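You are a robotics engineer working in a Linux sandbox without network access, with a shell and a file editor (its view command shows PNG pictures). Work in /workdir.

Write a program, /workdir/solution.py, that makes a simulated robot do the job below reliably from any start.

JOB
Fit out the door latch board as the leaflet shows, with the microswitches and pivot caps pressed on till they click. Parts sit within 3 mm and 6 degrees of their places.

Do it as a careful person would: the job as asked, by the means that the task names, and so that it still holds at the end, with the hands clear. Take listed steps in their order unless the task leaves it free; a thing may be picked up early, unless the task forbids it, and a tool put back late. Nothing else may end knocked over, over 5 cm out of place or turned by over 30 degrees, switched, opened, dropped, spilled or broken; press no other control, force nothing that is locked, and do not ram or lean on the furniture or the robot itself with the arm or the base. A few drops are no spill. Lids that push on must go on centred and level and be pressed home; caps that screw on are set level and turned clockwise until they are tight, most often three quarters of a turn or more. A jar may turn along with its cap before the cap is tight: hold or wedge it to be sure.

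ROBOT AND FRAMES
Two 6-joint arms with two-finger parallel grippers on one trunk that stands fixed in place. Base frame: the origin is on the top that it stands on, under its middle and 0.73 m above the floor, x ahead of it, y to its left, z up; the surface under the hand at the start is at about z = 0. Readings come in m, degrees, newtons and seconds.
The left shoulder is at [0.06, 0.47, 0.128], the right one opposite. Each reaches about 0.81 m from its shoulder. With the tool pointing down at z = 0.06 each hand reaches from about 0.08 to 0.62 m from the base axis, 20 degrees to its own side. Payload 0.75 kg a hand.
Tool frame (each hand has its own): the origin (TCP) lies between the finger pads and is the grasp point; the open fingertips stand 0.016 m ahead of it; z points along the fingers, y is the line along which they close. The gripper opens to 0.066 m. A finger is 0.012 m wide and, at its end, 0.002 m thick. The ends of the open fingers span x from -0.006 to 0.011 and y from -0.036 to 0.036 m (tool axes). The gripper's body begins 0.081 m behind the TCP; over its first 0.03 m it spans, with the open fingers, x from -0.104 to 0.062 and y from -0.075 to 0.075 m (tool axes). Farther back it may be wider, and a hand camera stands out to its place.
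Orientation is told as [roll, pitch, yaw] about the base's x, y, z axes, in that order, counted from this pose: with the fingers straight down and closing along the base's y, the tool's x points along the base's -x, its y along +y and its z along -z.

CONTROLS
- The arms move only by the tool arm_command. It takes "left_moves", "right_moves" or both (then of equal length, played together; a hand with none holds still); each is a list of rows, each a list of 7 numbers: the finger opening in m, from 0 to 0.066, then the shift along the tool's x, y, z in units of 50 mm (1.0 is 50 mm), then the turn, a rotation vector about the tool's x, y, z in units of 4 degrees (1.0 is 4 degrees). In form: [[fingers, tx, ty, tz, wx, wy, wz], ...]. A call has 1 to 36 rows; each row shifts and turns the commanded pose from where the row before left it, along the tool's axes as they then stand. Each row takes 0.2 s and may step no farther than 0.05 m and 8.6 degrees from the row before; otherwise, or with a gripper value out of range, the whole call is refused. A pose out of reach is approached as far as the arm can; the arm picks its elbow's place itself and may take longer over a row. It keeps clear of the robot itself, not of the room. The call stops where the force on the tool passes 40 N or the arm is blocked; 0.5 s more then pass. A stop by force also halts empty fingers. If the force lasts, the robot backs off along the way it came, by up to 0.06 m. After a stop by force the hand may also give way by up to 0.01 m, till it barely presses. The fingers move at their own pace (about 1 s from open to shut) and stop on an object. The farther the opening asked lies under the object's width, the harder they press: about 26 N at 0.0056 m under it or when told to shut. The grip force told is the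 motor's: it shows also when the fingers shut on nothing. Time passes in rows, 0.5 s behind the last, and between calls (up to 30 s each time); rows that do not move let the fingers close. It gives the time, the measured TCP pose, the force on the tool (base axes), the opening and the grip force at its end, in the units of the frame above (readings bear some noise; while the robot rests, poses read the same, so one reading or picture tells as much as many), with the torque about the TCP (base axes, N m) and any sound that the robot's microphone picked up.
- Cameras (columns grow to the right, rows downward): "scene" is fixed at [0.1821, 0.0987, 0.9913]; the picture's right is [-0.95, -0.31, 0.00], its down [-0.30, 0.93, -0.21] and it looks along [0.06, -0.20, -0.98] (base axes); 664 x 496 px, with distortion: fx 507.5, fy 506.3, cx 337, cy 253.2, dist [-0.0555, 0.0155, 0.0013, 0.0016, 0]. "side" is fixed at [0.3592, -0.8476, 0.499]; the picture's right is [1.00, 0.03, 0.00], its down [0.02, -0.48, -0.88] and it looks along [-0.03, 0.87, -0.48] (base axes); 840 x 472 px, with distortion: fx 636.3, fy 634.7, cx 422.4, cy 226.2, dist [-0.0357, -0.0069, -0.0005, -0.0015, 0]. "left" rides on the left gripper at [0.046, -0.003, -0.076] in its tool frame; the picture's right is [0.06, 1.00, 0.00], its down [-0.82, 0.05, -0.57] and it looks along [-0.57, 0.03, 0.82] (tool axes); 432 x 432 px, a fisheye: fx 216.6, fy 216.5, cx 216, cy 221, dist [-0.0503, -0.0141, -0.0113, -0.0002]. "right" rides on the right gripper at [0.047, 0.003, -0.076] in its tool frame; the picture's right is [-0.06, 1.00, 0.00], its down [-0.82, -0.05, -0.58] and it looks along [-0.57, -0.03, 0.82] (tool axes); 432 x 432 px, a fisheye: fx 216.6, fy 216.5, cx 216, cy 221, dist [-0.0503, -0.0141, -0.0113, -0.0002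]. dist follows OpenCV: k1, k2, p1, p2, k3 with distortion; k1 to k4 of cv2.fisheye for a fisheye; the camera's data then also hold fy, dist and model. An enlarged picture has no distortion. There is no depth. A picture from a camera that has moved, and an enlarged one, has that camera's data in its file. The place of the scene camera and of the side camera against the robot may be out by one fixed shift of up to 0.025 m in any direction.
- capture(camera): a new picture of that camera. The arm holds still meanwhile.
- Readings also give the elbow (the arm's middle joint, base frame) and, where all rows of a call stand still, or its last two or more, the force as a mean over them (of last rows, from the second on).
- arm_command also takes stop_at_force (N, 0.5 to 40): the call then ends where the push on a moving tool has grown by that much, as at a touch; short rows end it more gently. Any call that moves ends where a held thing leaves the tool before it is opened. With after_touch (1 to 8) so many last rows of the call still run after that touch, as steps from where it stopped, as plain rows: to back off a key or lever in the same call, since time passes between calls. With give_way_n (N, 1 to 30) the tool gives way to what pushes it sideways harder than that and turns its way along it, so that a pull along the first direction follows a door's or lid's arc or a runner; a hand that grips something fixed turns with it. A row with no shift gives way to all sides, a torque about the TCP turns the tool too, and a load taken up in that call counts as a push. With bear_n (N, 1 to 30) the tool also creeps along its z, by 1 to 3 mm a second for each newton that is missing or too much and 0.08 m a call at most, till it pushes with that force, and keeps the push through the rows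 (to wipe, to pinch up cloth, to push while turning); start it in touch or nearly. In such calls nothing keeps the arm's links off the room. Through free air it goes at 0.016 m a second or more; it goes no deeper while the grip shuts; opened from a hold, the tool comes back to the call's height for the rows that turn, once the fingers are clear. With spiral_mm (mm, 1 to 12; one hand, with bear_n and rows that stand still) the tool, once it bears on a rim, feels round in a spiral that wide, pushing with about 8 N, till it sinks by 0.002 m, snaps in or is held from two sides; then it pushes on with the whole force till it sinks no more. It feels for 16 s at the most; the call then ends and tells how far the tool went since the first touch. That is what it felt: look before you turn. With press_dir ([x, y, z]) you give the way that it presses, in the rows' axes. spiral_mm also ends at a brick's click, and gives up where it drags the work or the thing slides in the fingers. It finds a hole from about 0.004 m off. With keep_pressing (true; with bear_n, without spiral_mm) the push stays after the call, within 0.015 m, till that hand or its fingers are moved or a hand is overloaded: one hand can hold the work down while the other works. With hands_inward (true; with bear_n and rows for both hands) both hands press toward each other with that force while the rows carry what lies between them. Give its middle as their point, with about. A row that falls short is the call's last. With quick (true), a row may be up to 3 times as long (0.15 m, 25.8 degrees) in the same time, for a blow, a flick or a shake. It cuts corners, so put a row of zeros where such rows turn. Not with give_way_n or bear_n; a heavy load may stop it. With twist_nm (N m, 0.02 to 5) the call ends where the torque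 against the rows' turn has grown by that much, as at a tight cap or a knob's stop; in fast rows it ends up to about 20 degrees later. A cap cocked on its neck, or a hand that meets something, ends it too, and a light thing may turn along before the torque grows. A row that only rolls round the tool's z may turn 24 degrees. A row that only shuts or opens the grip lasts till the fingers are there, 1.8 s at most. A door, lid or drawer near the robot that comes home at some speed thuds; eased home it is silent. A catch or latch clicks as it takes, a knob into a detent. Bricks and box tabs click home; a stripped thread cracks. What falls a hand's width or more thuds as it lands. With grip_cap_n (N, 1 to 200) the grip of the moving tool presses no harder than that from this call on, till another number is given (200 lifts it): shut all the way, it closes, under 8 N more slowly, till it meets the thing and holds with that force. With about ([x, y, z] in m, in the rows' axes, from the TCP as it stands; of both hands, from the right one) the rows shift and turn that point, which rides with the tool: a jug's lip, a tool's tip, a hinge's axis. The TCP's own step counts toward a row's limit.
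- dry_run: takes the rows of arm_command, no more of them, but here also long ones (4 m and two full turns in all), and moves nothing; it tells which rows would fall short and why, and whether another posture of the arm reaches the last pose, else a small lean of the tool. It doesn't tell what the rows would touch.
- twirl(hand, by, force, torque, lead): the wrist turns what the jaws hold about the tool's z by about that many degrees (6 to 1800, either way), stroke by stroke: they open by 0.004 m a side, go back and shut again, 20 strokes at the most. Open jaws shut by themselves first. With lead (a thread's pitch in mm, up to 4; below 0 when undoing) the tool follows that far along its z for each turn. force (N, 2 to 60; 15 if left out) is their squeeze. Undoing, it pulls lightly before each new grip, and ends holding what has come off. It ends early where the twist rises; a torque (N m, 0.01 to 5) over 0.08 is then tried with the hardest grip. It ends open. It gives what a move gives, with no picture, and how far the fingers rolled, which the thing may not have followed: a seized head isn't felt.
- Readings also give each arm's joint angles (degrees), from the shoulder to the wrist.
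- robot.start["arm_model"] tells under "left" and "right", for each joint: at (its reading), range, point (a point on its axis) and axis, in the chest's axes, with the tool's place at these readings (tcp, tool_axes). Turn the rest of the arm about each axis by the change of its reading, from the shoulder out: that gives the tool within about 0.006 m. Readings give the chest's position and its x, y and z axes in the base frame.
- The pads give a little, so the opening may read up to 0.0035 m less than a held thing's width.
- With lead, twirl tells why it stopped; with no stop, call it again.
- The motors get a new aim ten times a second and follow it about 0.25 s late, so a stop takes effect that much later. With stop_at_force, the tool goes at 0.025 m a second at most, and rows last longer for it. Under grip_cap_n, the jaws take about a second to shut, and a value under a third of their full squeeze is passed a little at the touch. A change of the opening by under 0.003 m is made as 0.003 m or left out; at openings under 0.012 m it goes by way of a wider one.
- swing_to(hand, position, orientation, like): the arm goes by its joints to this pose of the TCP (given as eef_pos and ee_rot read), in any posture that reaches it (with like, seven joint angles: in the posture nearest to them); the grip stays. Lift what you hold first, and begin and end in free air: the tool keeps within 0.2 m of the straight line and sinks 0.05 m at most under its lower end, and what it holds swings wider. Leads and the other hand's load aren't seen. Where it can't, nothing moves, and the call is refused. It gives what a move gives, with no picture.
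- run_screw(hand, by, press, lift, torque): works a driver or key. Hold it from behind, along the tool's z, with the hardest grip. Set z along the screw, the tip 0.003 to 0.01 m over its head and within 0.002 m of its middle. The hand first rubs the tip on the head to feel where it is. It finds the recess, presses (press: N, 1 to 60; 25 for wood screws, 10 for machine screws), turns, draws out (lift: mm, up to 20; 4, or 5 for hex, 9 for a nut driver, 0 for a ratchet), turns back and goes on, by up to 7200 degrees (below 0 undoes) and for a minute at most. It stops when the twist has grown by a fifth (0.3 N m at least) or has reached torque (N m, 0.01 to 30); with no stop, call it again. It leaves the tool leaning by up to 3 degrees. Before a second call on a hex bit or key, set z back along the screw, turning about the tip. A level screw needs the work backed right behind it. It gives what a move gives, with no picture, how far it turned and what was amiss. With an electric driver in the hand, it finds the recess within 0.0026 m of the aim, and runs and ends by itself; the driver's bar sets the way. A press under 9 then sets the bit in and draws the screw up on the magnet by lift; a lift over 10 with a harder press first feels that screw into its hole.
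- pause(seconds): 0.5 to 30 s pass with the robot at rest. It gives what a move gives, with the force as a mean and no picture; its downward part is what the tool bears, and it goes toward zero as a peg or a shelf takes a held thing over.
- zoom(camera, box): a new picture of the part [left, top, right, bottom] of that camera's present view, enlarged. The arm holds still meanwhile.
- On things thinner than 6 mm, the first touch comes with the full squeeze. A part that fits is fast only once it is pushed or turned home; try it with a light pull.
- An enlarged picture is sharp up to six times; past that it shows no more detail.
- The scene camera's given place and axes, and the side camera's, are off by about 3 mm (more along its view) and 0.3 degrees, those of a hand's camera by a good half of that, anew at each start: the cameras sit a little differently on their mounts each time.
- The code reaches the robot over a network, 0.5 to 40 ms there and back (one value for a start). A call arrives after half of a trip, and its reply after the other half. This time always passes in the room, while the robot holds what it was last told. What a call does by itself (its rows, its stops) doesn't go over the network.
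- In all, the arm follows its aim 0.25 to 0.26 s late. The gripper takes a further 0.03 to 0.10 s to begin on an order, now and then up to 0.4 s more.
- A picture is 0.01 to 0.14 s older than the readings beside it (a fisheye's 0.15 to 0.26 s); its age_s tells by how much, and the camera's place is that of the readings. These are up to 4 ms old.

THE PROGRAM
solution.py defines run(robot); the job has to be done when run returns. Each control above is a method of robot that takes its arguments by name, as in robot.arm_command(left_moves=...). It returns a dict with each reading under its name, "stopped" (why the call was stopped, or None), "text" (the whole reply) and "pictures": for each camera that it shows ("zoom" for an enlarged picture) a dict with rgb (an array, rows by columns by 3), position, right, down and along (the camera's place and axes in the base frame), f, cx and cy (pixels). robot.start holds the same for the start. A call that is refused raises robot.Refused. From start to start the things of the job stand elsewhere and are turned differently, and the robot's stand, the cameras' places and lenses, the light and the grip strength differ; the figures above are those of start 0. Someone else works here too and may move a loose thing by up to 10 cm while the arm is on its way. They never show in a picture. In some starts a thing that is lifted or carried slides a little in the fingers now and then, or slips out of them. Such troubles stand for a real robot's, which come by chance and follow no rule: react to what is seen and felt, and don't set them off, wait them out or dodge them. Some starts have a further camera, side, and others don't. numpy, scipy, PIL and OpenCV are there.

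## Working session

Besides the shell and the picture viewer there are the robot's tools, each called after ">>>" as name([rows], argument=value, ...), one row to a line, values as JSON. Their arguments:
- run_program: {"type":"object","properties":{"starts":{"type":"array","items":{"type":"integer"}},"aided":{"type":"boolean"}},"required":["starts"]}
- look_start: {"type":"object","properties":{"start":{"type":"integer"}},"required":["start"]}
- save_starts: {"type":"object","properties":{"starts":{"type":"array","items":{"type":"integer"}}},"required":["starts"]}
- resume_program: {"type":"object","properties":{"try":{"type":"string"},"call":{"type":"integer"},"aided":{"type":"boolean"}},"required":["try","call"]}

Start 0 reads:
t: 0.0
left_eef_pos: [0.3486, 0.0504, 0.2191]
left_ee_rot: [1.1, 0.8, -0.4]
left_ft_force: [1.3, -1.2, 0.7]
left_ft_torque: [0.03, 0.02, -0.02]
left_finger_gap: 0.0659
left_finger_force: 0.0
left_joint angles: [55.5, 36.5, 0.0, 37.0, 0.1, 107.9, 55.1]
left_elbow: [0.188, 0.2841, 0.3339]
right_eef_pos: [0.2906, -0.202, 0.2755]
right_ee_rot: [-0.8, 0.8, 0.3]
right_ft_force: [-0.2, -0.3, 0.3]
right_ft_torque: [0.0, 0.0, -0.01]
right_finger_gap: 0.0659
right_finger_force: 0.1
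right_joint angles: [49.2, 0.2, 0.0, 80.7, 0.1, 100.2, 48.9]
right_elbow: [0.1, -0.424, 0.4279]
chest position: [0.0, 0.0002, 0.1281]
chest axes: [[1.0, 0.0004, 0.0], [-0.0004, 1.0, 0.0], [0.0, 0.0, 1.0]]
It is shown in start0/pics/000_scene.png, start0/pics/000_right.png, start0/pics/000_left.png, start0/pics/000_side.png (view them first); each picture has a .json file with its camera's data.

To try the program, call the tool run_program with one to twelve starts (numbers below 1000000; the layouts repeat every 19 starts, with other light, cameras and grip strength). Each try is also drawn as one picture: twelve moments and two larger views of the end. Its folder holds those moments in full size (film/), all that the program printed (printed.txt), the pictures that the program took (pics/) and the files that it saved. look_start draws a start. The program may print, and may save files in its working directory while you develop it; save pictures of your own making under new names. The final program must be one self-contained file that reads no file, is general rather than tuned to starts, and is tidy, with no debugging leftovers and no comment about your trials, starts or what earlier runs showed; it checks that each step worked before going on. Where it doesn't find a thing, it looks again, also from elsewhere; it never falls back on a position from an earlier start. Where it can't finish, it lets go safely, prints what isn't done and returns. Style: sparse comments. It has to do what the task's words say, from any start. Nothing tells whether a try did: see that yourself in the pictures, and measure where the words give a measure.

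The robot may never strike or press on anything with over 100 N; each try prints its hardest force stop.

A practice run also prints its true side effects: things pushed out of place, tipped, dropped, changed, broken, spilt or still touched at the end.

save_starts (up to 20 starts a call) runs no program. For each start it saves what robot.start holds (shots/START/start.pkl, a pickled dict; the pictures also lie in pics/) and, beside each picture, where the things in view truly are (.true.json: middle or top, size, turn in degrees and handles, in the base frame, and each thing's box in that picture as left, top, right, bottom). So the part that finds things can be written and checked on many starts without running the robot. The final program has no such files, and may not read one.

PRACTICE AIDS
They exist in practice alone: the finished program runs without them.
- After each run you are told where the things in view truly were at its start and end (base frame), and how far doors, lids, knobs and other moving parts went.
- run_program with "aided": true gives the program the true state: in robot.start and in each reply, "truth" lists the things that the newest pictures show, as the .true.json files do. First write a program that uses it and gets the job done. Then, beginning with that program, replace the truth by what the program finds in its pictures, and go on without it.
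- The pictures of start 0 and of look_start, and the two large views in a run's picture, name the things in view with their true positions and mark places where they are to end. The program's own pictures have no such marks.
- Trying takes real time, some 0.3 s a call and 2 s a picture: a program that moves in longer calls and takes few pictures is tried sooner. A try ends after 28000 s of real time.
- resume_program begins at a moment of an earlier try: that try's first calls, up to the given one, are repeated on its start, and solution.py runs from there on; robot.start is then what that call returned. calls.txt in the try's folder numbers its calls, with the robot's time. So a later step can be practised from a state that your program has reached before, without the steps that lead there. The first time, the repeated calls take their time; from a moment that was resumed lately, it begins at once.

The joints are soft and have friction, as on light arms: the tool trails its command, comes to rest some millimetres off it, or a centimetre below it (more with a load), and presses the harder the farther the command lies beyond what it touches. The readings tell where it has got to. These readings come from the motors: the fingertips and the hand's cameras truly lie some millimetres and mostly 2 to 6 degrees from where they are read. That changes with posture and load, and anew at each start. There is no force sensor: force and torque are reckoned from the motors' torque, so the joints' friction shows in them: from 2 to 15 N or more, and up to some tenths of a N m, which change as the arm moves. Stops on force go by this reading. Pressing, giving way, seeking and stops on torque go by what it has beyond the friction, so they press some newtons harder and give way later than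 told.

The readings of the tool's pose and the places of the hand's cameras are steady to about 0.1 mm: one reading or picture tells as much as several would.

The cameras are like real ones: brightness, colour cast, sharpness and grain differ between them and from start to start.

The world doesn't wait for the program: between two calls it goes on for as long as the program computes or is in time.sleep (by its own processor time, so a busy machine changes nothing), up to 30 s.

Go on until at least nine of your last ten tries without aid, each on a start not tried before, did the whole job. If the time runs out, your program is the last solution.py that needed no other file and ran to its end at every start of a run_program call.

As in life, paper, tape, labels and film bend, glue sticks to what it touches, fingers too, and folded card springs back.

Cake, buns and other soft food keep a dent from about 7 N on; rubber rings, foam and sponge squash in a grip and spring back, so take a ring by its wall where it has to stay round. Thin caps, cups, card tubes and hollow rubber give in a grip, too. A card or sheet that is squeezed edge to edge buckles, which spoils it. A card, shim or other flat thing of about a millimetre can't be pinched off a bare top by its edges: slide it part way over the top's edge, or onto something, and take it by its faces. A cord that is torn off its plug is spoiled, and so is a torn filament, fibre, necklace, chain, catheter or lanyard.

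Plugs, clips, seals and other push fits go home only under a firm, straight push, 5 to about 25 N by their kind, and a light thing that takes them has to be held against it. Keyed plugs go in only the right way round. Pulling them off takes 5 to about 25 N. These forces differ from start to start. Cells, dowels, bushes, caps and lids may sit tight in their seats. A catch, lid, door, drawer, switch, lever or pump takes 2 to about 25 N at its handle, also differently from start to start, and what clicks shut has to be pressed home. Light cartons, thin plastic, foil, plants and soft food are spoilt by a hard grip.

```bash
cd /workdir; ls -laR . | head -50; for f in start0/pics/*.json; do echo $f; cat $f; echo; done; python3 -V; nproc; free -g; pip list 2>/dev/null
```

```text
.:
total 16
drwxr-xr-x  4 agent agent 4096 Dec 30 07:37 .
drwxr-xr-x 22 root  root  4096 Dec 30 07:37 ..
drwxr-xr-x  2 agent agent 4096 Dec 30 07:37 pics
drwxr-xr-x  3 agent agent 4096 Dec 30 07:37 start0

./pics:
total 8
drwxr-xr-x 2 agent agent 4096 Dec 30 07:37 .
drwxr-xr-x 4 agent agent 4096 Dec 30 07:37 ..

./start0:
total 12
drwxr-xr-x 3 agent agent 4096 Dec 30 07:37 .
drwxr-xr-x 4 agent agent 4096 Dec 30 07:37 ..
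drwxr-xr-x 2 agent agent 4096 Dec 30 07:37 pics

./start0/pics:
total 1492
drwxr-xr-x 2 agent agent   4096 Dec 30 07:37 .
drwxr-xr-x 3 agent agent   4096 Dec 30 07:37 ..
-rw-r--r-- 1 agent agent    274 Jan  1  1970 000_left.json
-rw-r--r-- 1 agent agent 275363 Jan  1  1970 000_left.png
-rw-r--r-- 1 agent agent    279 Jan  1  1970 000_right.json
-rw-r--r-- 1 agent agent 250838 Jan  1  1970 000_right.png
-rw-r--r-- 1 agent agent    277 Jan  1  1970 000_scene.json
-rw-r--r-- 1 agent agent 478274 Jan  1  1970 000_scene.png
-rw-r--r-- 1 agent agent    277 Jan  1  1970 000_side.json
-rw-r--r-- 1 agent agent 488046 Jan  1  1970 000_side.png
start0/pics/000_left.json
{"position": [0.3043, 0.047, 0.2961], "right": [-0.0525, 0.9984, 0.021], "down": [0.8259, 0.0315, 0.563], "along": [0.5614, 0.0469, -0.8262], "f": 216.6, "cx": 216.0, "cy": 221.0, "fy": 216.5, "dist": [-0.0503, -0.0141, -0.0113, -0.0002], "model": "fisheye", "age_s": 0.232}
start0/pics/000_right.json
{"position": [0.2447, -0.1988, 0.3515], "right": [0.055, 0.9984, -0.0122], "down": [0.8248, -0.0386, 0.5641], "along": [0.5626, -0.0411, -0.8256], "f": 216.6, "cx": 216.0, "cy": 221.0, "fy": 216.5, "dist": [-0.0503, -0.0141, -0.0113, -0.0002], "model": "fisheye", "age_s": 0.222}
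start0/pics/000_scene.json
{"position": [0.1821, 0.0987, 0.9913], "right": [-0.9521, -0.3057, 0.0], "down": [-0.2987, 0.9306, -0.2115], "along": [0.0646, -0.2013, -0.9774], "f": 507.5, "cx": 337.0, "cy": 253.2, "fy": 506.3, "dist": [-0.0555, 0.0155, 0.0013, 0.0016, 0], "model": "radial", "age_s": 0.023}
start0/pics/000_side.json
{"position": [0.3592, -0.8476, 0.499], "right": [0.9994, 0.0339, 0.0], "down": [0.0164, -0.4839, -0.875], "along": [-0.0297, 0.8745, -0.4842], "f": 636.3, "cx": 422.4, "cy": 226.2, "fy": 634.7, "dist": [-0.0357, -0.0069, -0.0005, -0.0015, 0], "model": "radial", "age_s": 0.044}
Python 3.13.15
2
               total        used        free      shared  buff/cache   available
Mem:               3           0           3           0           0           3
Swap:              0           0           0
```

View /workdir/start0/pics/000_scene.png

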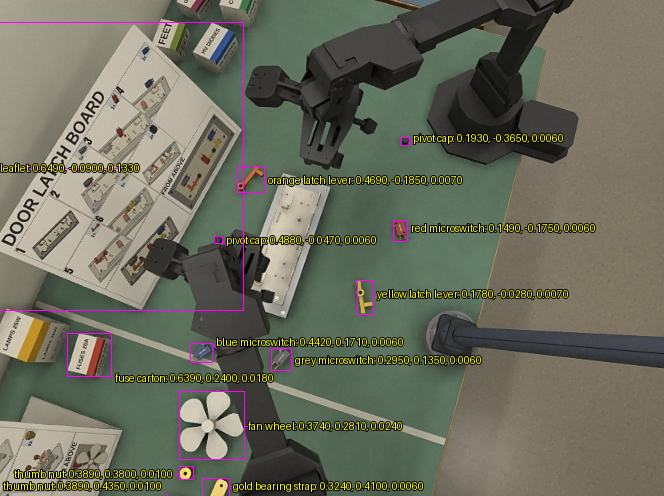

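View /workdir/start0/pics/000_right.png

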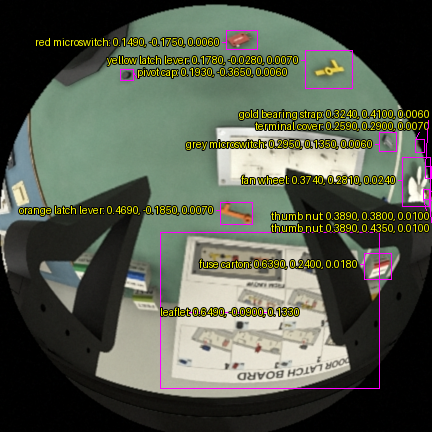

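View /workdir/start0/pics/000_left.png

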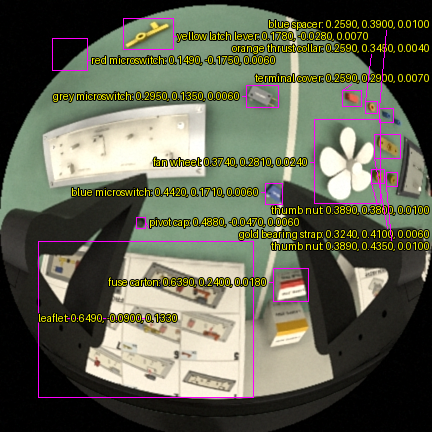

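View /workdir/start0/pics/000_side.png

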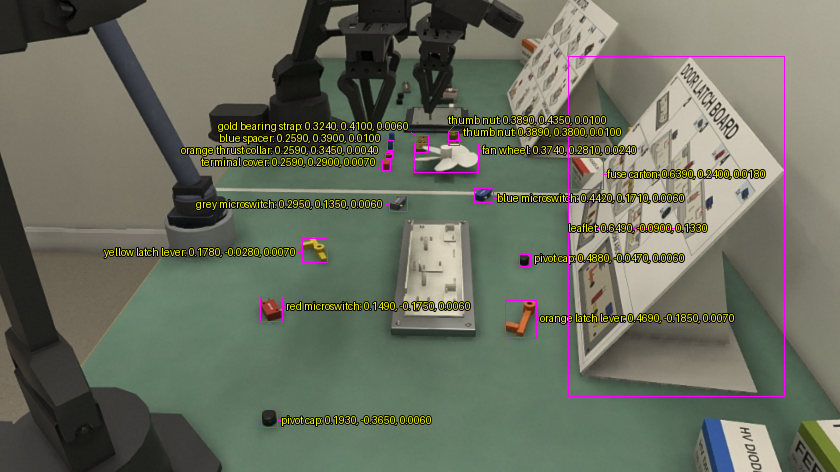

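>>> save_starts(starts=[0,1,2,3,4,5,6,7,8,9,10,11,12,13,14,15,16,17,18])

```text
shots/0: start.pkl, pics/000_scene.true.json, pics/000_right.true.json, pics/000_left.true.json, pics/000_side.true.json
shots/1: start.pkl, pics/000_scene.true.json, pics/000_right.true.json, pics/000_left.true.json, pics/000_side.true.json
shots/2: start.pkl, pics/000_scene.true.json, pics/000_right.true.json, pics/000_left.true.json, pics/000_side.true.json
shots/3: start.pkl, pics/000_scene.true.json, pics/000_right.true.json, pics/000_left.true.json, pics/000_side.true.json
shots/4: start.pkl, pics/000_scene.true.json, pics/000_right.true.json, pics/000_left.true.json, pics/000_side.true.json
shots/5: start.pkl, pics/000_scene.true.json, pics/000_right.true.json, pics/000_left.true.json, pics/000_side.true.json
shots/6: start.pkl, pics/000_scene.true.json, pics/000_right.true.json, pics/000_left.true.json, pics/000_side.true.json
shots/7: start.pkl, pics/000_scene.true.json, pics/000_right.true.json, pics/000_left.true.json, pics/000_side.true.json
shots/8: start.pkl, pics/000_scene.true.json, pics/000_right.true.json, pics/000_left.true.json, pics/000_side.true.json
shots/9: start.pkl, pics/000_scene.true.json, pics/000_right.true.json, pics/000_left.true.json, pics/000_side.true.json
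shots/10: start.pkl, pics/000_scene.true.json, pics/000_right.true.json, pics/000_left.true.json, pics/000_side.true.json
shots/11: start.pkl, pics/000_scene.true.json, pics/000_right.true.json, pics/000_left.true.json, pics/000_side.true.json
shots/12: start.pkl, pics/000_scene.true.json, pics/000_right.true.json, pics/000_left.true.json, pics/000_side.true.json
shots/13: start.pkl, pics/000_scene.true.json, pics/000_right.true.json, pics/000_left.true.json, pics/000_side.true.json
shots/14: start.pkl, pics/000_scene.true.json, pics/000_right.true.json, pics/000_left.true.json, pics/000_side.true.json
shots/15: start.pkl, pics/000_scene.true.json, pics/000_right.true.json, pics/000_left.true.json, pics/000_side.true.json
shots/16: start.pkl, pics/000_scene.true.json, pics/000_right.true.json, pics/000_left.true.json, pics/000_side.true.json
shots/17: start.pkl, pics/000_scene.true.json, pics/000_right.true.json, pics/000_left.true.json, pics/000_side.true.json
shots/18: start.pkl, pics/000_scene.true.json, pics/000_right.true.json, pics/000_left.true.json, pics/000_side.true.json
```

```bash
cd /workdir; cat > solution.py <<'EOF'
import numpy as np
from PIL import Image
def run(robot):
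    s = robot.start
    for k,v in s.items():
        if k not in ('pictures',): print(k, v)
    for name, cam, box in [('leaf_a','scene',[0,20,250,310]),('leaf_b','scene',[0,170,130,300]),('leaf_c','scene',[60,60,190,190]),('leaf_d','scene',[130,90,250,240]),('leaf_e','scene',[70,170,190,300]),('board','scene',[220,160,370,330]),('board_side','side',[370,210,500,345])]:
        r = robot.zoom(camera=cam, box=box)
        p = r['pictures']['zoom']
        print(name, {k:v for k,v in p.items() if k!='rgb'}, p['rgb'].shape)
        print({k:v for k,v in r.items() if k!='pictures'})
        Image.fromarray(p['rgb']).save(name+'.png')
EOF
```

```text
(no output)
```

>>> run_program(starts=[0], aided=true)

```text
start 0: the program ran to its end; ended at 1 s after 7 calls; force stops 0; side effects: none; picture: runs/002_start0/film.png
truly, at the start (base frame, m): orange latch lever middle [0.469, -0.185, 0.007], turned 72.0 degrees; yellow latch lever middle [0.178, -0.028, 0.007], turned 116.0 degrees; grey microswitch middle [0.295, 0.135, 0.006], turned 68.0 degrees; red microswitch middle [0.149, -0.175, 0.006], turned 32.0 degrees; blue microswitch middle [0.442, 0.171, 0.006], turned 56.0 degrees; pivot cap middle [0.488, -0.047, 0.006], turned -14.0 degrees; pivot cap middle [0.193, -0.365, 0.006], turned 98.0 degrees; fan wheel middle [0.374, 0.281, 0.024], turned -90.0 degrees; terminal cover middle [0.259, 0.29, 0.007], turned -90.0 degrees; leaflet middle [0.649, -0.09, 0.133], turned -98.0 degrees; orange thrust collar middle [0.259, 0.345, 0.004], turned -90.0 degrees; thumb nut middle [0.389, 0.38, 0.01], turned -90.0 degrees; fuse carton middle [0.639, 0.24, 0.018], turned -84.0 degrees; blue spacer middle [0.259, 0.39, 0.01], turned -90.0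 degrees; gold bearing strap middle [0.324, 0.41, 0.006], turned -95.0 degrees; thumb nut middle [0.389, 0.435, 0.01], turned -90.0 degrees
truly, at the end (base frame, m): orange latch lever middle [0.469, -0.185, 0.007], turned 72.0 degrees; yellow latch lever middle [0.178, -0.028, 0.007], turned 116.0 degrees; grey microswitch middle [0.295, 0.135, 0.006], turned 68.0 degrees; red microswitch middle [0.149, -0.175, 0.006], turned 32.0 degrees; blue microswitch middle [0.442, 0.171, 0.006], turned 56.0 degrees; pivot cap middle [0.488, -0.047, 0.006], turned -14.0 degrees; pivot cap middle [0.193, -0.365, 0.006], turned 98.0 degrees; fan wheel middle [0.374, 0.281, 0.024], turned -90.0 degrees; terminal cover middle [0.259, 0.29, 0.007], turned -90.0 degrees; leaflet middle [0.649, -0.09, 0.133], turned -98.0 degrees; orange thrust collar middle [0.259, 0.345, 0.004], turned -90.0 degrees; thumb nut middle [0.389, 0.38, 0.01], turned -90.0 degrees; fuse carton middle [0.639, 0.24, 0.018], turned -84.0 degrees; blue spacer middle [0.259, 0.39, 0.01], turned -90.0 degrees; gold bearing strap middle [0.324, 0.41, 0.006], turned -95.0 degrees; thumb nut middle [0.389, 0.435, 0.01], turned -90.0 degrees
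842]), 'f': 2225.9, 'cx': 375.5, 'cy': 56.8, 'age_s': 0.023} (475, 840, 3)
{'stopped': None, 'text': '3.50 times; it has an f, cx and cy of its own', '3.50 times; it has an f, cx and cy of its own': '', 'truth': [{'name': 'orange latch lever', 'centre': [0.469, -0.185, 0.007], 'size': [0.062, 0.028, 0.014], 'yaw': 72.0, 'tilt': 0, 'foot_top_z': [0.0, 0.014]}, {'name': 'yellow latch lever', 'centre': [0.178, -0.028, 0.007], 'size': [0.065, 0.028, 0.014], 'yaw': 116.0, 'tilt': 0, 'foot_top_z': [0.0, 0.014]}, {'name': 'grey microswitch', 'centre': [0.295, 0.135, 0.006], 'size': [0.04, 0.021, 0.011], 'yaw': 68.0, 'tilt': 0, 'foot_top_z': [0.0, 0.011]}, {'name': 'red microswitch', 'centre': [0.149, -0.175, 0.006], 'size': [0.021, 0.04, 0.011], 'yaw': 32.0, 'tilt': 0, 'foot_top_z': [0.0, 0.011]}, {'name': 'blue microswitch', 'centre': [0.442, 0.171, 0.006], 'size': [0.04, 0.021, 0.011], 'yaw': 56.0, 'tilt': 0, 'foot_top_z': [0.0, 0.011]}, {'name': 'pivot cap', 'centre': [0.488, -0.047, 0.006], 'size': [0.015, 0.015, 0.012], 'yaw': -14.0, 'tilt': 0, 'foot_top_z': [0.0, 0.012]}, {'name': 'pivot cap', 'centre': [0.193, -0.365, 0.006], 'size': [0.015, 0.015, 0.012], 'yaw': 98.0, 'tilt': 0, 'foot_top_z': [0.0, 0.012]}, {'name': 'fan wheel', 'centre': [0.374, 0.281, 0.024], 'size': [0.117, 0.12, 0.048], 'yaw': -90.0, 'tilt': 0, 'foot_top_z': [0.0, 0.048]}, {'name': 'terminal cover', 'centre': [0.259, 0.29, 0.007], 'size': [0.021, 0.013, 0.014], 'yaw': -90.0, 'tilt': 0, 'foot_top_z': [0.0, 0.014]}, {'name': 'leaflet', 'centre': [0.649, -0.09, 0.133], 'size': [0.42, 0.193, 0.265], 'yaw': -98.0, 'tilt': 0, 'foot_top_z': [0.0, 0.265]}, {'name': 'orange thrust collar', 'centre': [0.259, 0.345, 0.004], 'size': [0.015, 0.015, 0.008], 'yaw': -90.0, 'tilt': 0, 'foot_top_z': [0.0, 0.008]}, {'name':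 'thumb nut', 'centre': [0.389, 0.38, 0.01], 'size': [0.022, 0.022, 0.02], 'yaw': -90.0, 'tilt': 0, 'foot_top_z': [0.0, 0.02]}, {'name': 'fuse carton', 'centre': [0.639, 0.24, 0.018], 'size': [0.07, 0.05, 0.035], 'yaw': -84.0, 'tilt': 0, 'foot_top_z': [0.0, 0.035]}, {'name': 'blue spacer', 'centre': [0.259, 0.39, 0.01], 'size': [0.012, 0.012, 0.019], 'yaw': -90.0, 'tilt': 0, 'foot_top_z': [0.0, 0.019]}, {'name': 'gold bearing strap', 'centre': [0.324, 0.41, 0.006], 'size': [0.076, 0.022, 0.011], 'yaw': -95.0, 'tilt': 0, 'foot_top_z': [0.0, 0.011]}, {'name': 'thumb nut', 'centre': [0.389, 0.435, 0.01], 'size': [0.022, 0.022, 0.02], 'yaw': -90.0, 'tilt': 0, 'foot_top_z': [0.0, 0.02]}]}
```

```bash
cd /workdir; ls -R runs | head -60; head -c 6000 runs/002_start0/printed.txt; cat runs/002_start0/calls.txt; ls; cat shots/0/pics/000_scene.true.json | head -c 2000
```

```text
runs:
002_start0

runs/002_start0:
board.png
board_side.png
calls.txt
film
film.png
leaf_a.png
leaf_b.png
leaf_c.png
leaf_d.png
leaf_e.png
pics
printed.txt
solution.py

runs/002_start0/film:
00_0s.png
01_0s.png
02_0s.png
03_0s.png
04_0s.png
05_0s.png
06_1s.png
07_1s.png
08_1s.png
09_1s.png
10_1s.png
11_1s.png

runs/002_start0/pics:
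000_left.json
000_left.png
000_right.json
000_right.png
000_scene.json
000_scene.png
000_side.json
000_side.png
001_zoom.json
001_zoom.png
002_zoom.json
002_zoom.png
003_zoom.json
003_zoom.png
004_zoom.json
004_zoom.png
005_zoom.json
005_zoom.png
006_zoom.json
006_zoom.png
007_zoom.json
007_zoom.png
stopped None
text t: 0.0
left_eef_pos: [0.3486, 0.0504, 0.2191]
left_ee_rot: [1.1, 0.8, -0.4]
left_ft_force: [1.3, -1.2, 0.7]
left_ft_torque: [0.03, 0.02, -0.02]
left_finger_gap: 0.0659
left_finger_force: 0.0
left_joint angles: [55.5, 36.5, 0.0, 37.0, 0.1, 107.9, 55.1]
left_elbow: [0.188, 0.2841, 0.3339]
right_eef_pos: [0.2906, -0.202, 0.2755]
right_ee_rot: [-0.8, 0.8, 0.3]
right_ft_force: [-0.2, -0.3, 0.3]
right_ft_torque: [0.0, 0.0, -0.01]
right_finger_gap: 0.0659
right_finger_force: 0.1
right_joint angles: [49.2, 0.2, 0.0, 80.7, 0.1, 100.2, 48.9]
right_elbow: [0.1, -0.424, 0.4279]
chest position: [0.0, 0.0002, 0.1281]
chest axes: [[1.0, 0.0004, 0.0], [-0.0004, 1.0, 0.0], [0.0, 0.0, 1.0]]
t 0.0
left_eef_pos [0.3486, 0.0504, 0.2191]
left_ee_rot [1.1, 0.8, -0.4]
left_ft_force [1.3, -1.2, 0.7]
left_ft_torque [0.03, 0.02, -0.02]
left_finger_gap 0.0659
left_finger_force 0.0
left_joint angles [55.5, 36.5, 0.0, 37.0, 0.1, 107.9, 55.1]
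left_elbow [0.188, 0.2841, 0.3339]
right_eef_pos [0.2906, -0.202, 0.2755]
right_ee_rot [-0.8, 0.8, 0.3]
right_ft_force [-0.2, -0.3, 0.3]
right_ft_torque [0.0, 0.0, -0.01]
right_finger_gap 0.0659
right_finger_force 0.1
right_joint angles [49.2, 0.2, 0.0, 80.7, 0.1, 100.2, 48.9]
right_elbow [0.1, -0.424, 0.4279]
chest position [0.0, 0.0002, 0.1281]
chest axes [[1.0, 0.0004, 0.0], [-0.0004, 1.0, 0.0], [0.0, 0.0, 1.0]]
truth [{'name': 'orange latch lever', 'centre': [0.469, -0.185, 0.007], 'size': [0.062, 0.028, 0.014], 'yaw': 72.0, 'tilt': 0, 'foot_top_z': [0.0, 0.014]}, {'name': 'yellow latch lever', 'centre': [0.178, -0.028, 0.007], 'size': [0.065, 0.028, 0.014], 'yaw': 116.0, 'tilt': 0, 'foot_top_z': [0.0, 0.014]}, {'name': 'grey microswitch', 'centre': [0.295, 0.135, 0.006], 'size': [0.04, 0.021, 0.011], 'yaw': 68.0, 'tilt': 0, 'foot_top_z': [0.0, 0.011]}, {'name': 'red microswitch', 'centre': [0.149, -0.175, 0.006], 'size': [0.021, 0.04, 0.011], 'yaw': 32.0, 'tilt': 0, 'foot_top_z': [0.0, 0.011]}, {'name': 'blue microswitch', 'centre': [0.442, 0.171, 0.006], 'size': [0.04, 0.021, 0.011], 'yaw': 56.0, 'tilt': 0, 'foot_top_z': [0.0, 0.011]}, {'name': 'pivot cap', 'centre': [0.488, -0.047, 0.006], 'size': [0.015, 0.015, 0.012], 'yaw': -14.0, 'tilt': 0, 'foot_top_z': [0.0, 0.012]}, {'name': 'pivot cap', 'centre': [0.193, -0.365, 0.006], 'size': [0.015, 0.015, 0.012], 'yaw': 98.0, 'tilt': 0, 'foot_top_z': [0.0, 0.012]}, {'name': 'fan wheel', 'centre': [0.374, 0.281, 0.024], 'size': [0.117, 0.12, 0.048], 'yaw': -90.0, 'tilt': 0, 'foot_top_z': [0.0, 0.048]}, {'name': 'terminal cover', 'centre': [0.259, 0.29, 0.007], 'size': [0.021, 0.013, 0.014], 'yaw': -90.0, 'tilt': 0, 'foot_top_z': [0.0, 0.014]}, {'name': 'leaflet', 'centre': [0.649, -0.09, 0.133], 'size': [0.42, 0.193, 0.265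], 'yaw': -98.0, 'tilt': 0, 'foot_top_z': [0.0, 0.265]}, {'name': 'orange thrust collar', 'centre': [0.259, 0.345, 0.004], 'size': [0.015, 0.015, 0.008], 'yaw': -90.0, 'tilt': 0, 'foot_top_z': [0.0, 0.008]}, {'name': 'thumb nut', 'centre': [0.389, 0.38, 0.01], 'size': [0.022, 0.022, 0.02], 'yaw': -90.0, 'tilt': 0, 'foot_top_z': [0.0, 0.02]}, {'name': 'fuse carton', 'centre': [0.639, 0.24, 0.018], 'size': [0.07, 0.05, 0.035], 'yaw': -84.0, 'tilt': 0, 'foot_top_z': [0.0, 0.035]}, {'name': 'blue spacer', 'centre': [0.259, 0.39, 0.01], 'size': [0.012, 0.012, 0.019], 'yaw': -90.0, 'tilt': 0, 'foot_top_z': [0.0, 0.019]}, {'name': 'gold bearing strap', 'centre': [0.324, 0.41, 0.006], 'size': [0.076, 0.022, 0.011], 'yaw': -95.0, 'tilt': 0, 'foot_top_z': [0.0, 0.011]}, {'name': 'thumb nut', 'centre': [0.389, 0.435, 0.01], 'size': [0.022, 0.022, 0.02], 'yaw': -90.0, 'tilt': 0, 'foot_top_z': [0.0, 0.02]}]
arm_model {'left': {'at': [55.47, 36.52, 0.0, 36.98, 0.12, 107.86, 55.06], 'range': [[-175.0, 175.0], [-104.0, 70.0], [0.0, 0.0], [2.0, 178.0], [-175.0, 175.0], [-105.0, 126.0], [-175.0, 175.0]], 'point': [[0.06, 0.47, -0.048], [0.06, 0.47, 0.0], [0.06, 0.47, 0.0], [0.1883, 0.2835, 0.2057], [0.297, 0.1255, 0.2625], [0.3514, 0.0465, 0.2909], [0.3498, 0.0485, 0.1862]], 'axis': [[0.0, 0.0, -1.0], [0.8238, 0.5669, 0.0], [0.0, 0.0, 0.0], [0.8238, 0.5669, 0.0], [-0.5435, 0.7899, -0.284], [0.8241, 0.5664, -0.002], [0.0151, -0.0185, 0.9997]], 'slides': [False, False, False, False, False, False, False], 'tcp': [0.3484, 0.0502, 0.0912], 'tool_axes': [[-0.9999, 0.0069, 0.0145], [0.0071, 0.9998, 0.0184], [-0.0143, 0.0185, -0.9997]]}, 'right': {'at': [49.24, 0.25, 0.0, 80.67, 0.11, 100.18, 48.93], 'range': [[-175.0, 175.0], [-104.0, 70.0], [0.0, 0.0], [2.0, 178.0], [-175.0, 175.0], [-105.0, 126.0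], [-175.0, 175.0]], 'point': [[0.06, -0.47, -0.048], [0.06, -0.47, 0.0], [0.06, -0.47, 0.0], [0.0997, -0.4239, 0.2998], [0.2287, -0.2743, 0.3313], [0.2931, -0.1995, 0.3471], [0.2917, -0.2009, 0.2424]], 'axis': [[0.0, 0.0, 1.0], [-0.7575, 0.6529, 0.0], [0.0, 0.0, 0.0], [-0.7575, 0.6529, 0.0], [0.6447, 0.748, 0.1578], [-0.7577, 0.6526, 0.0019], [-0.0139, -0.0132, -0.9998]], 'slides': [False, False, False, False, False, False, False], 'tcp': [0.2904, -0.2022, 0.1474], 'tool_axes': [[-0.9999, -0.0048, 0.0132], [-0.005, 0.9999, -0.0132], [-0.0131, -0.0132, -0.9998]]}}
leaf_a {'position': array([0.1821, 0.0987, 0.9913]), 'right': array([-0.9521, -0.3057,  0.    ]), 'down': array([-0.2987,  0.9306, -0.2115]), 'along': array([ 0.0646, -0.2013, -0.9774]), 'f': 840.5, 'cx': 584.5, 'cy': 401.8, 'age_s': 0.02} (498, 664, 3)
{'stopped': None, 'text': '1.66 times; it has an f, cx and cy of its own', '1.66 times; it has an f, cx and cy of its own': '', 'truth': [{'name': 'orange latch lever', 'centre': [0.469, -0.185, 0.007], 'size': [0.062, 0.028, 0.014], 'yaw': 72.0, 'tilt': 0, 'foot_top_z': [0.0, 0.014]}, {'name': 'yellow latch lever', 'centre': [0.178, -0.028, 0.007], 'size': [0.065, 0.028, 0.014], 'yaw': 116.0, 'tilt': 0, 'foot_top_z': [0.0, 0.014]}, {'name': 'grey microswitch', 'centre': [0.295, 0.135, 0.006], 'size': [0.04, 0.021, 0.011], 'yaw': 68.0, 'tilt': 0, 'foot_top_z': [0.0, 0.011]}, {'name': 'red microswitch', 'centre': [0.1 0.0 s zoom
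2 0.2 s zoom
3 0.3 s zoom
4 0.5 s zoom
5 0.7 s zoom
6 0.8 s zoom
7 1.0 s zoom
pics
runs
shots
solution.py
start0
{"time_s": 0.0, "things": [{"name": "orange latch lever", "centre": [0.469, -0.185, 0.007], "size": [0.062, 0.028, 0.014], "yaw": 72.0, "tilt": 0, "foot_top_z": [0.0, 0.014], "box": [237, 166, 264, 192]}, {"name": "yellow latch lever", "centre": [0.178, -0.028, 0.007], "size": [0.065, 0.028, 0.014], "yaw": 116.0, "tilt": 0, "foot_top_z": [0.0, 0.014], "box": [357, 280, 373, 314]}, {"name": "grey microswitch", "centre": [0.295, 0.135, 0.006], "size": [0.04, 0.021, 0.011], "yaw": 68.0, "tilt": 0, "foot_top_z": [0.0, 0.011], "box": [271, 348, 291, 370]}, {"name": "red microswitch", "centre": [0.149, -0.175, 0.006], "size": [0.021, 0.04, 0.011], "yaw": 32.0, "tilt": 0, "foot_top_z": [0.0, 0.011], "box": [393, 220, 407, 241]}, {"name": "blue microswitch", "centre": [0.442, 0.171, 0.006], "size": [0.04, 0.021, 0.011], "yaw": 56.0, "tilt": 0, "foot_top_z": [0.0, 0.011], "box": [190, 343, 212, 362]}, {"name": "pivot cap", "centre": [0.488, -0.047, 0.006], "size": [0.015, 0.015, 0.012], "yaw": -14.0, "tilt": 0, "foot_top_z": [0.0, 0.012], "box": [214, 236, 222, 243]}, {"name": "pivot cap", "centre": [0.193, -0.365, 0.006], "size": [0.015, 0.015, 0.012], "yaw": 98.0, "tilt": 0, "foot_top_z": [0.0, 0.012], "box": [401, 137, 409, 145]}, {"name": "fan wheel", "centre": [0.374, 0.281, 0.024], "size": [0.117, 0.12, 0.048], "yaw": -90.0, "tilt": 0, "foot_top_z": [0.0, 0.048], "box": [179, 391, 244, 459]}, {"name": "terminal cover", "centre": [0.259, 0.29, 0.007], "size": [0.021, 0.013, 0.014], "yaw": -90.0, "tilt": 0, "foot_top_z": [0.0, 0.014]}, {"name": "leaflet", "centre": [0.649, -0.09, 0.133], "size": [0.42, 0.193, 0.265], "yaw": -98.0, "tilt": 0, "foot_top_z": [0.0, 0.265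], "box": [-7, 22, 243, 310]}, {"name": "orange thrust collar", "centre": [0.259, 0.345, 0.004], "size": [0.015, 0.015, 0.008], "yaw": -90.0, "tilt": 0, "foot_top_z": [0.0, 0.008]}, {"name": "thumb nut", "centre": [0.389, 0.38, 0.01], "size": [0.022, 0.022, 0.02], "yaw": -90.0, "tilt": 0, "foot_top_z": [0.0, 
```

View /workdir/runs/002_start0/film.png

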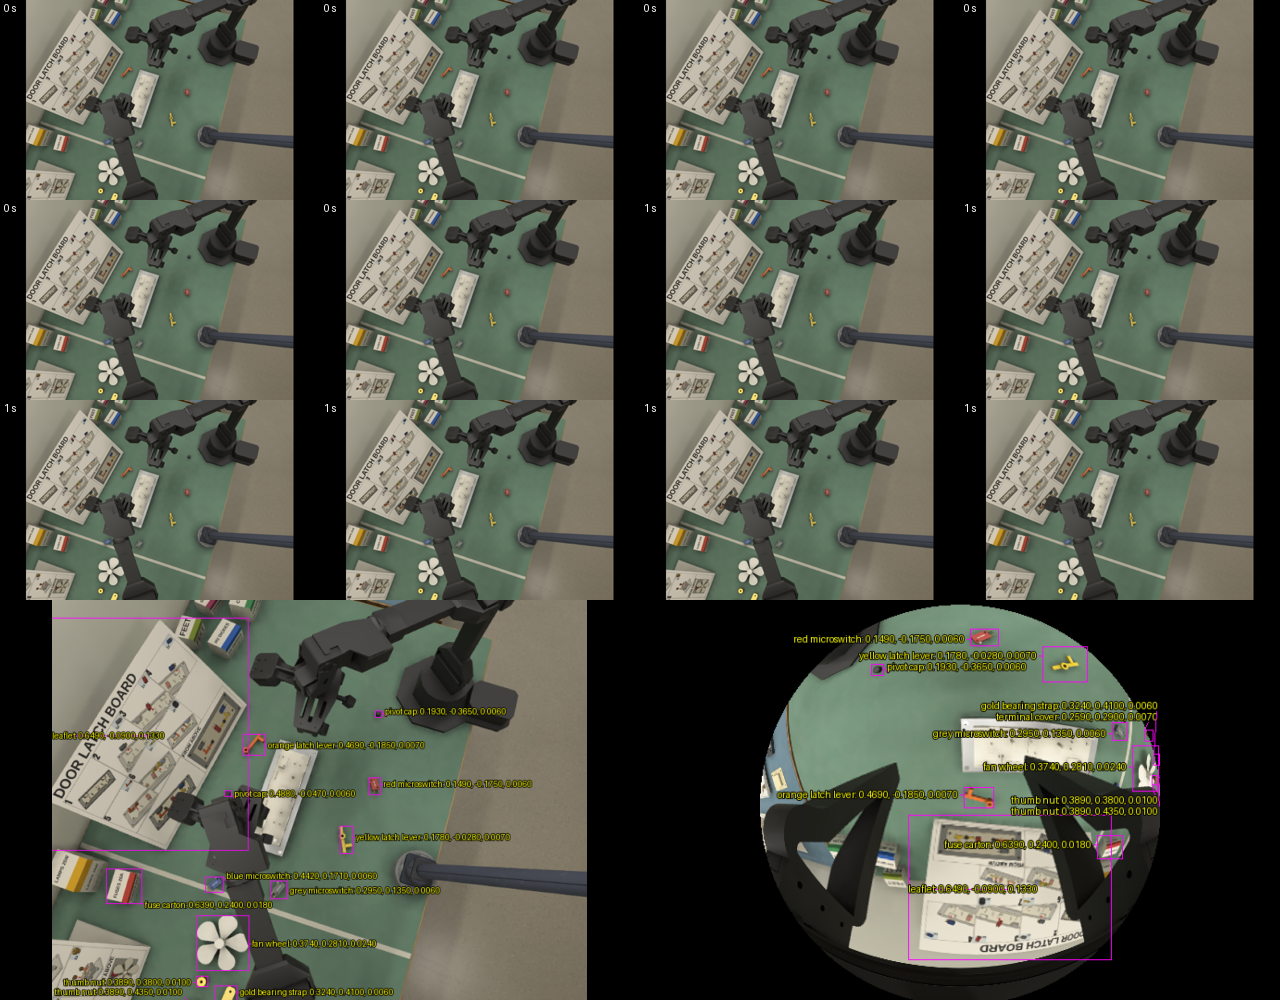

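View /workdir/runs/002_start0/leaf_a.png

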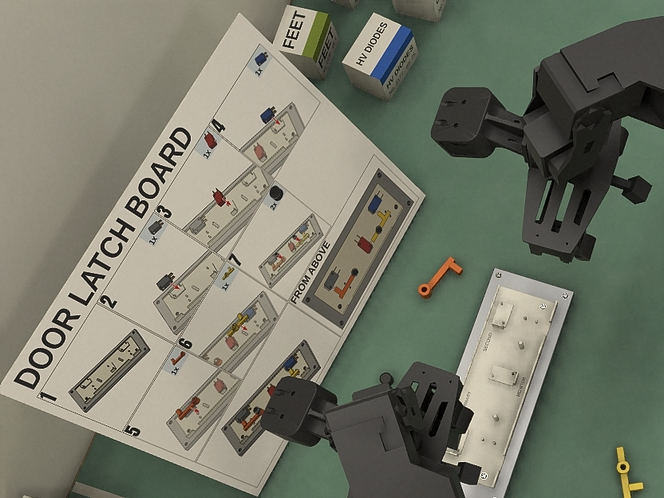

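View /workdir/runs/002_start0/leaf_d.png

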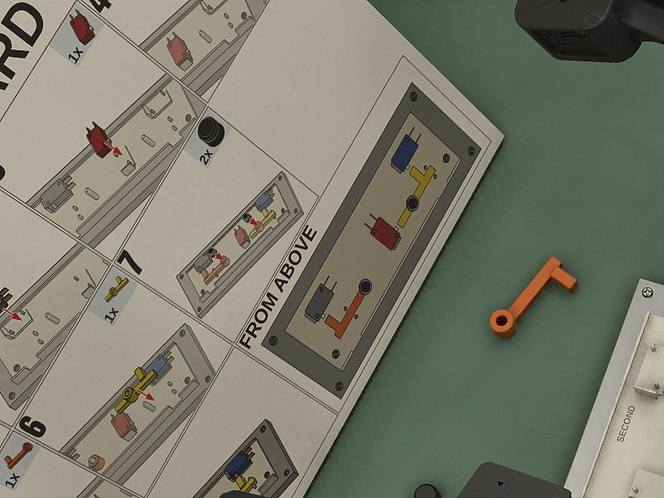

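View /workdir/runs/002_start0/board_side.png

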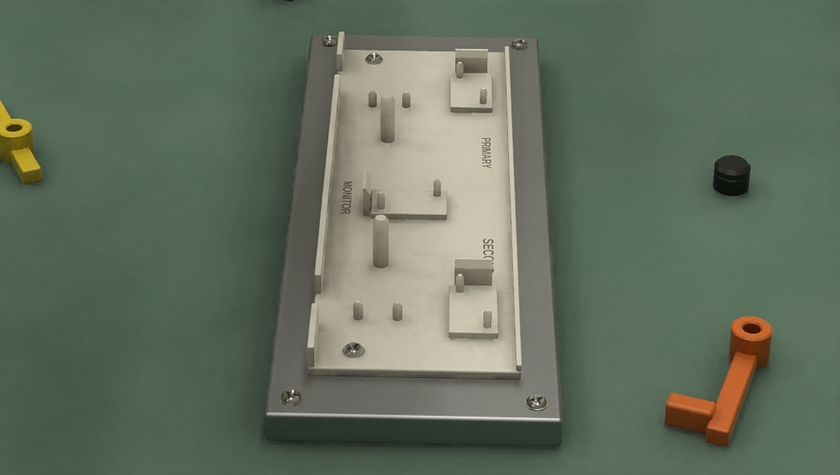

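```bash
cd /workdir; mkdir -p dev v; cat > dev/mont.py <<'EOF'
import sys, numpy as np
from PIL import Image, ImageDraw
def montage(ims, cols, out, scale=1.0, labels=None):
    ims=[Image.fromarray(i) if isinstance(i,np.ndarray) else (Image.open(i).convert('RGB') if isinstance(i,str) else i) for i in ims]
    if scale!=1: ims=[i.resize((int(i.width*scale),int(i.height*scale)),Image.LANCZOS) for i in ims]
    w=max(i.width for i in ims);h=max(i.height for i in ims)
    rows=(len(ims)+cols-1)//cols
    M=Image.new('RGB',(w*cols,h*rows))
    d=ImageDraw.Draw(M)
    for k,i in enumerate(ims):
        M.paste(i,((k%cols)*w,(k//cols)*h))
        if labels: d.text(((k%cols)*w+3,(k//cols)*h+3),str(labels[k]),fill=(255,255,0))
    M.save(out)
EOF
python3 - <<'EOF'
import pickle,sys
sys.path.insert(0,'dev')
from mont import *
S=[pickle.load(open(f'shots/{i}/start.pkl','rb')) for i in range(19)]
for i,s in enumerate(S):
    print(i, list(s['pictures']), s['left_eef_pos'], s['right_eef_pos'], s['chest position'], s['pictures']['scene']['position'], s['pictures']['scene']['f'], s['pictures']['scene']['rgb'].shape, s['arm_model']['left']['point'][1])
montage([s['pictures']['scene']['rgb'] for s in S[1:10]],3,'v/a.png',labels=range(1,10),scale=0.9)
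montage([s['pictures']['scene']['rgb'] for s in S[10:19]],3,'v/b.png',labels=range(10,19),scale=0.9)
EOF
```

```text
0 ['scene', 'right', 'left', 'side'] [0.3486, 0.0504, 0.2191] [0.2906, -0.202, 0.2755] [0.0, 0.0002, 0.1281] [0.1821 0.0987 0.9913] 507.5 (496, 664, 3) [0.06, 0.47, 0.0]
1 ['scene', 'right', 'left', 'side'] [0.3215, 0.1466, 0.2206] [0.3207, -0.1457, 0.2206] [-0.0001, 0.0001, 0.1278] [ 0.3987 -0.2053  0.9793] 561.9 (496, 664, 3) [0.06, 0.47, 0.0]
2 ['scene', 'right', 'left', 'side'] [0.3711, 0.1909, 0.2206] [0.3249, -0.1352, 0.2206] [0.0001, -0.0, 0.1281] [0.1333 0.1194 0.9856] 429.3 (496, 664, 3) [0.06, 0.47, 0.0]
3 ['scene', 'right', 'left', 'side'] [0.3245, 0.1398, 0.2207] [0.3692, -0.194, 0.2208] [-0.0, 0.0, 0.128] [ 0.0082 -0.0759  0.9569] 528.1 (496, 664, 3) [0.06, 0.47, 0.0]
4 ['scene', 'right', 'left', 'side'] [0.3493, 0.0452, 0.2191] [0.3426, -0.2389, 0.2218] [0.0, -0.0001, 0.1277] [ 0.0578 -0.1795  1.0442] 474.5 (496, 664, 3) [0.06, 0.47, 0.0]
5 ['scene', 'right', 'left', 'side'] [0.3233, 0.1429, 0.2701] [0.3227, -0.1416, 0.221] [0.0001, -0.0001, 0.128] [ 0.1153 -0.1927  0.9304] 560.3 (496, 664, 3) [0.06, 0.47, 0.0]
6 ['scene', 'right', 'left', 'side'] [0.3407, 0.0906, 0.2197] [0.2923, -0.1986, 0.2674] [-0.0002, 0.0, 0.1282] [-0.0675 -0.2198  0.9376] 553.8 (496, 664, 3) [0.06, 0.47, 0.0]
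7 ['scene', 'right', 'left', 'side'] [0.3491, 0.0471, 0.2191] [0.3164, -0.2741, 0.3041] [-0.0001, 0.0001, 0.128] [-0.0647 -0.2711  0.9338] 597.4 (496, 664, 3) [0.06, 0.47, 0.0]
8 ['scene', 'right', 'left', 'side'] [0.321, 0.1485, 0.2711] [0.3131, -0.1621, 0.2656] [0.0, 0.0001, 0.1279] [0.0854 0.0448 0.977 ] 585.9 (496, 664, 3) [0.06, 0.47, 0.0]
9 ['scene', 'right', 'left', 'side'] [0.2738, 0.0941, 0.2768] [0.3169, -0.1535, 0.221] [0.0, -0.0002, 0.1279] [ 0.5983 -0.036   0.9027] 560.0 (496, 664, 3) [0.06, 0.47, 0.0]
10 ['scene', 'right', 'left', 'side'] [0.2872, 0.0136, 0.2187] [0.3927, -0.3796, 0.2591] [0.0, 0.0001, 0.1278] [-0.0542 -0.1201  0.9914] 634.8 (496, 664, 3) [0.06, 0.47, 0.0]
11 ['scene', 'right', 'left', 'side'] [0.3487, 0.0505, 0.2193] [0.3508, -0.2258, 0.2478] [-0.0002, 0.0001, 0.1283] [0.0173 0.072  0.9832] 567.4 (496, 664, 3) [0.06, 0.47, 0.0]
12 ['scene', 'right', 'left', 'side'] [0.3358, 0.1095, 0.2204] [0.2729, -0.092, 0.2626] [-0.0001, 0.0003, 0.1281] [ 0.2987 -0.0383  0.9985] 414.5 (496, 664, 3) [0.06, 0.47, 0.0]
13 ['scene', 'right', 'left', 'side'] [0.369, 0.1955, 0.221] [0.333, -0.115, 0.2204] [0.0001, -0.0, 0.1281] [ 0.0344 -0.0076  1.0114] 517.1 (496, 664, 3) [0.06, 0.47, 0.0]
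14 ['scene', 'right', 'left', 'side'] [0.3299, 0.1261, 0.2204] [0.3961, -0.2514, 0.2212] [0.0001, -0.0, 0.1279] [ 0.0502 -0.1251  0.9342] 489.6 (496, 664, 3) [0.06, 0.47, 0.0]
15 ['scene', 'right', 'left', 'side'] [0.3407, 0.0925, 0.2496] [0.3426, -0.2383, 0.2218] [-0.0001, -0.0001, 0.1282] [ 0.0739 -0.0772  0.9399] 637.3 (496, 664, 3) [0.06, 0.47, 0.0]
16 ['scene', 'right', 'left', 'side'] [0.3943, 0.469, 0.2019] [0.2769, -0.346, 0.311] [0.0, 0.0, 0.128] [-0.1391  0.1925  1.0761] 504.3 (496, 664, 3) [0.06, 0.47, 0.0]
17 ['scene', 'right', 'left', 'side'] [0.3322, 0.1183, 0.22] [0.2955, -0.1941, 0.2867] [0.0001, 0.0, 0.1281] [-0.0128  0.1036  0.9513] 471.5 (496, 664, 3) [0.06, 0.47, 0.0]
18 ['scene', 'right', 'left', 'side'] [0.3583, 0.2144, 0.2208] [0.3281, -0.1277, 0.2212] [0.0001, -0.0001, 0.128] [0.1741 0.2916 0.9518] 532.2 (496, 664, 3) [0.06, 0.47, 0.0]
```

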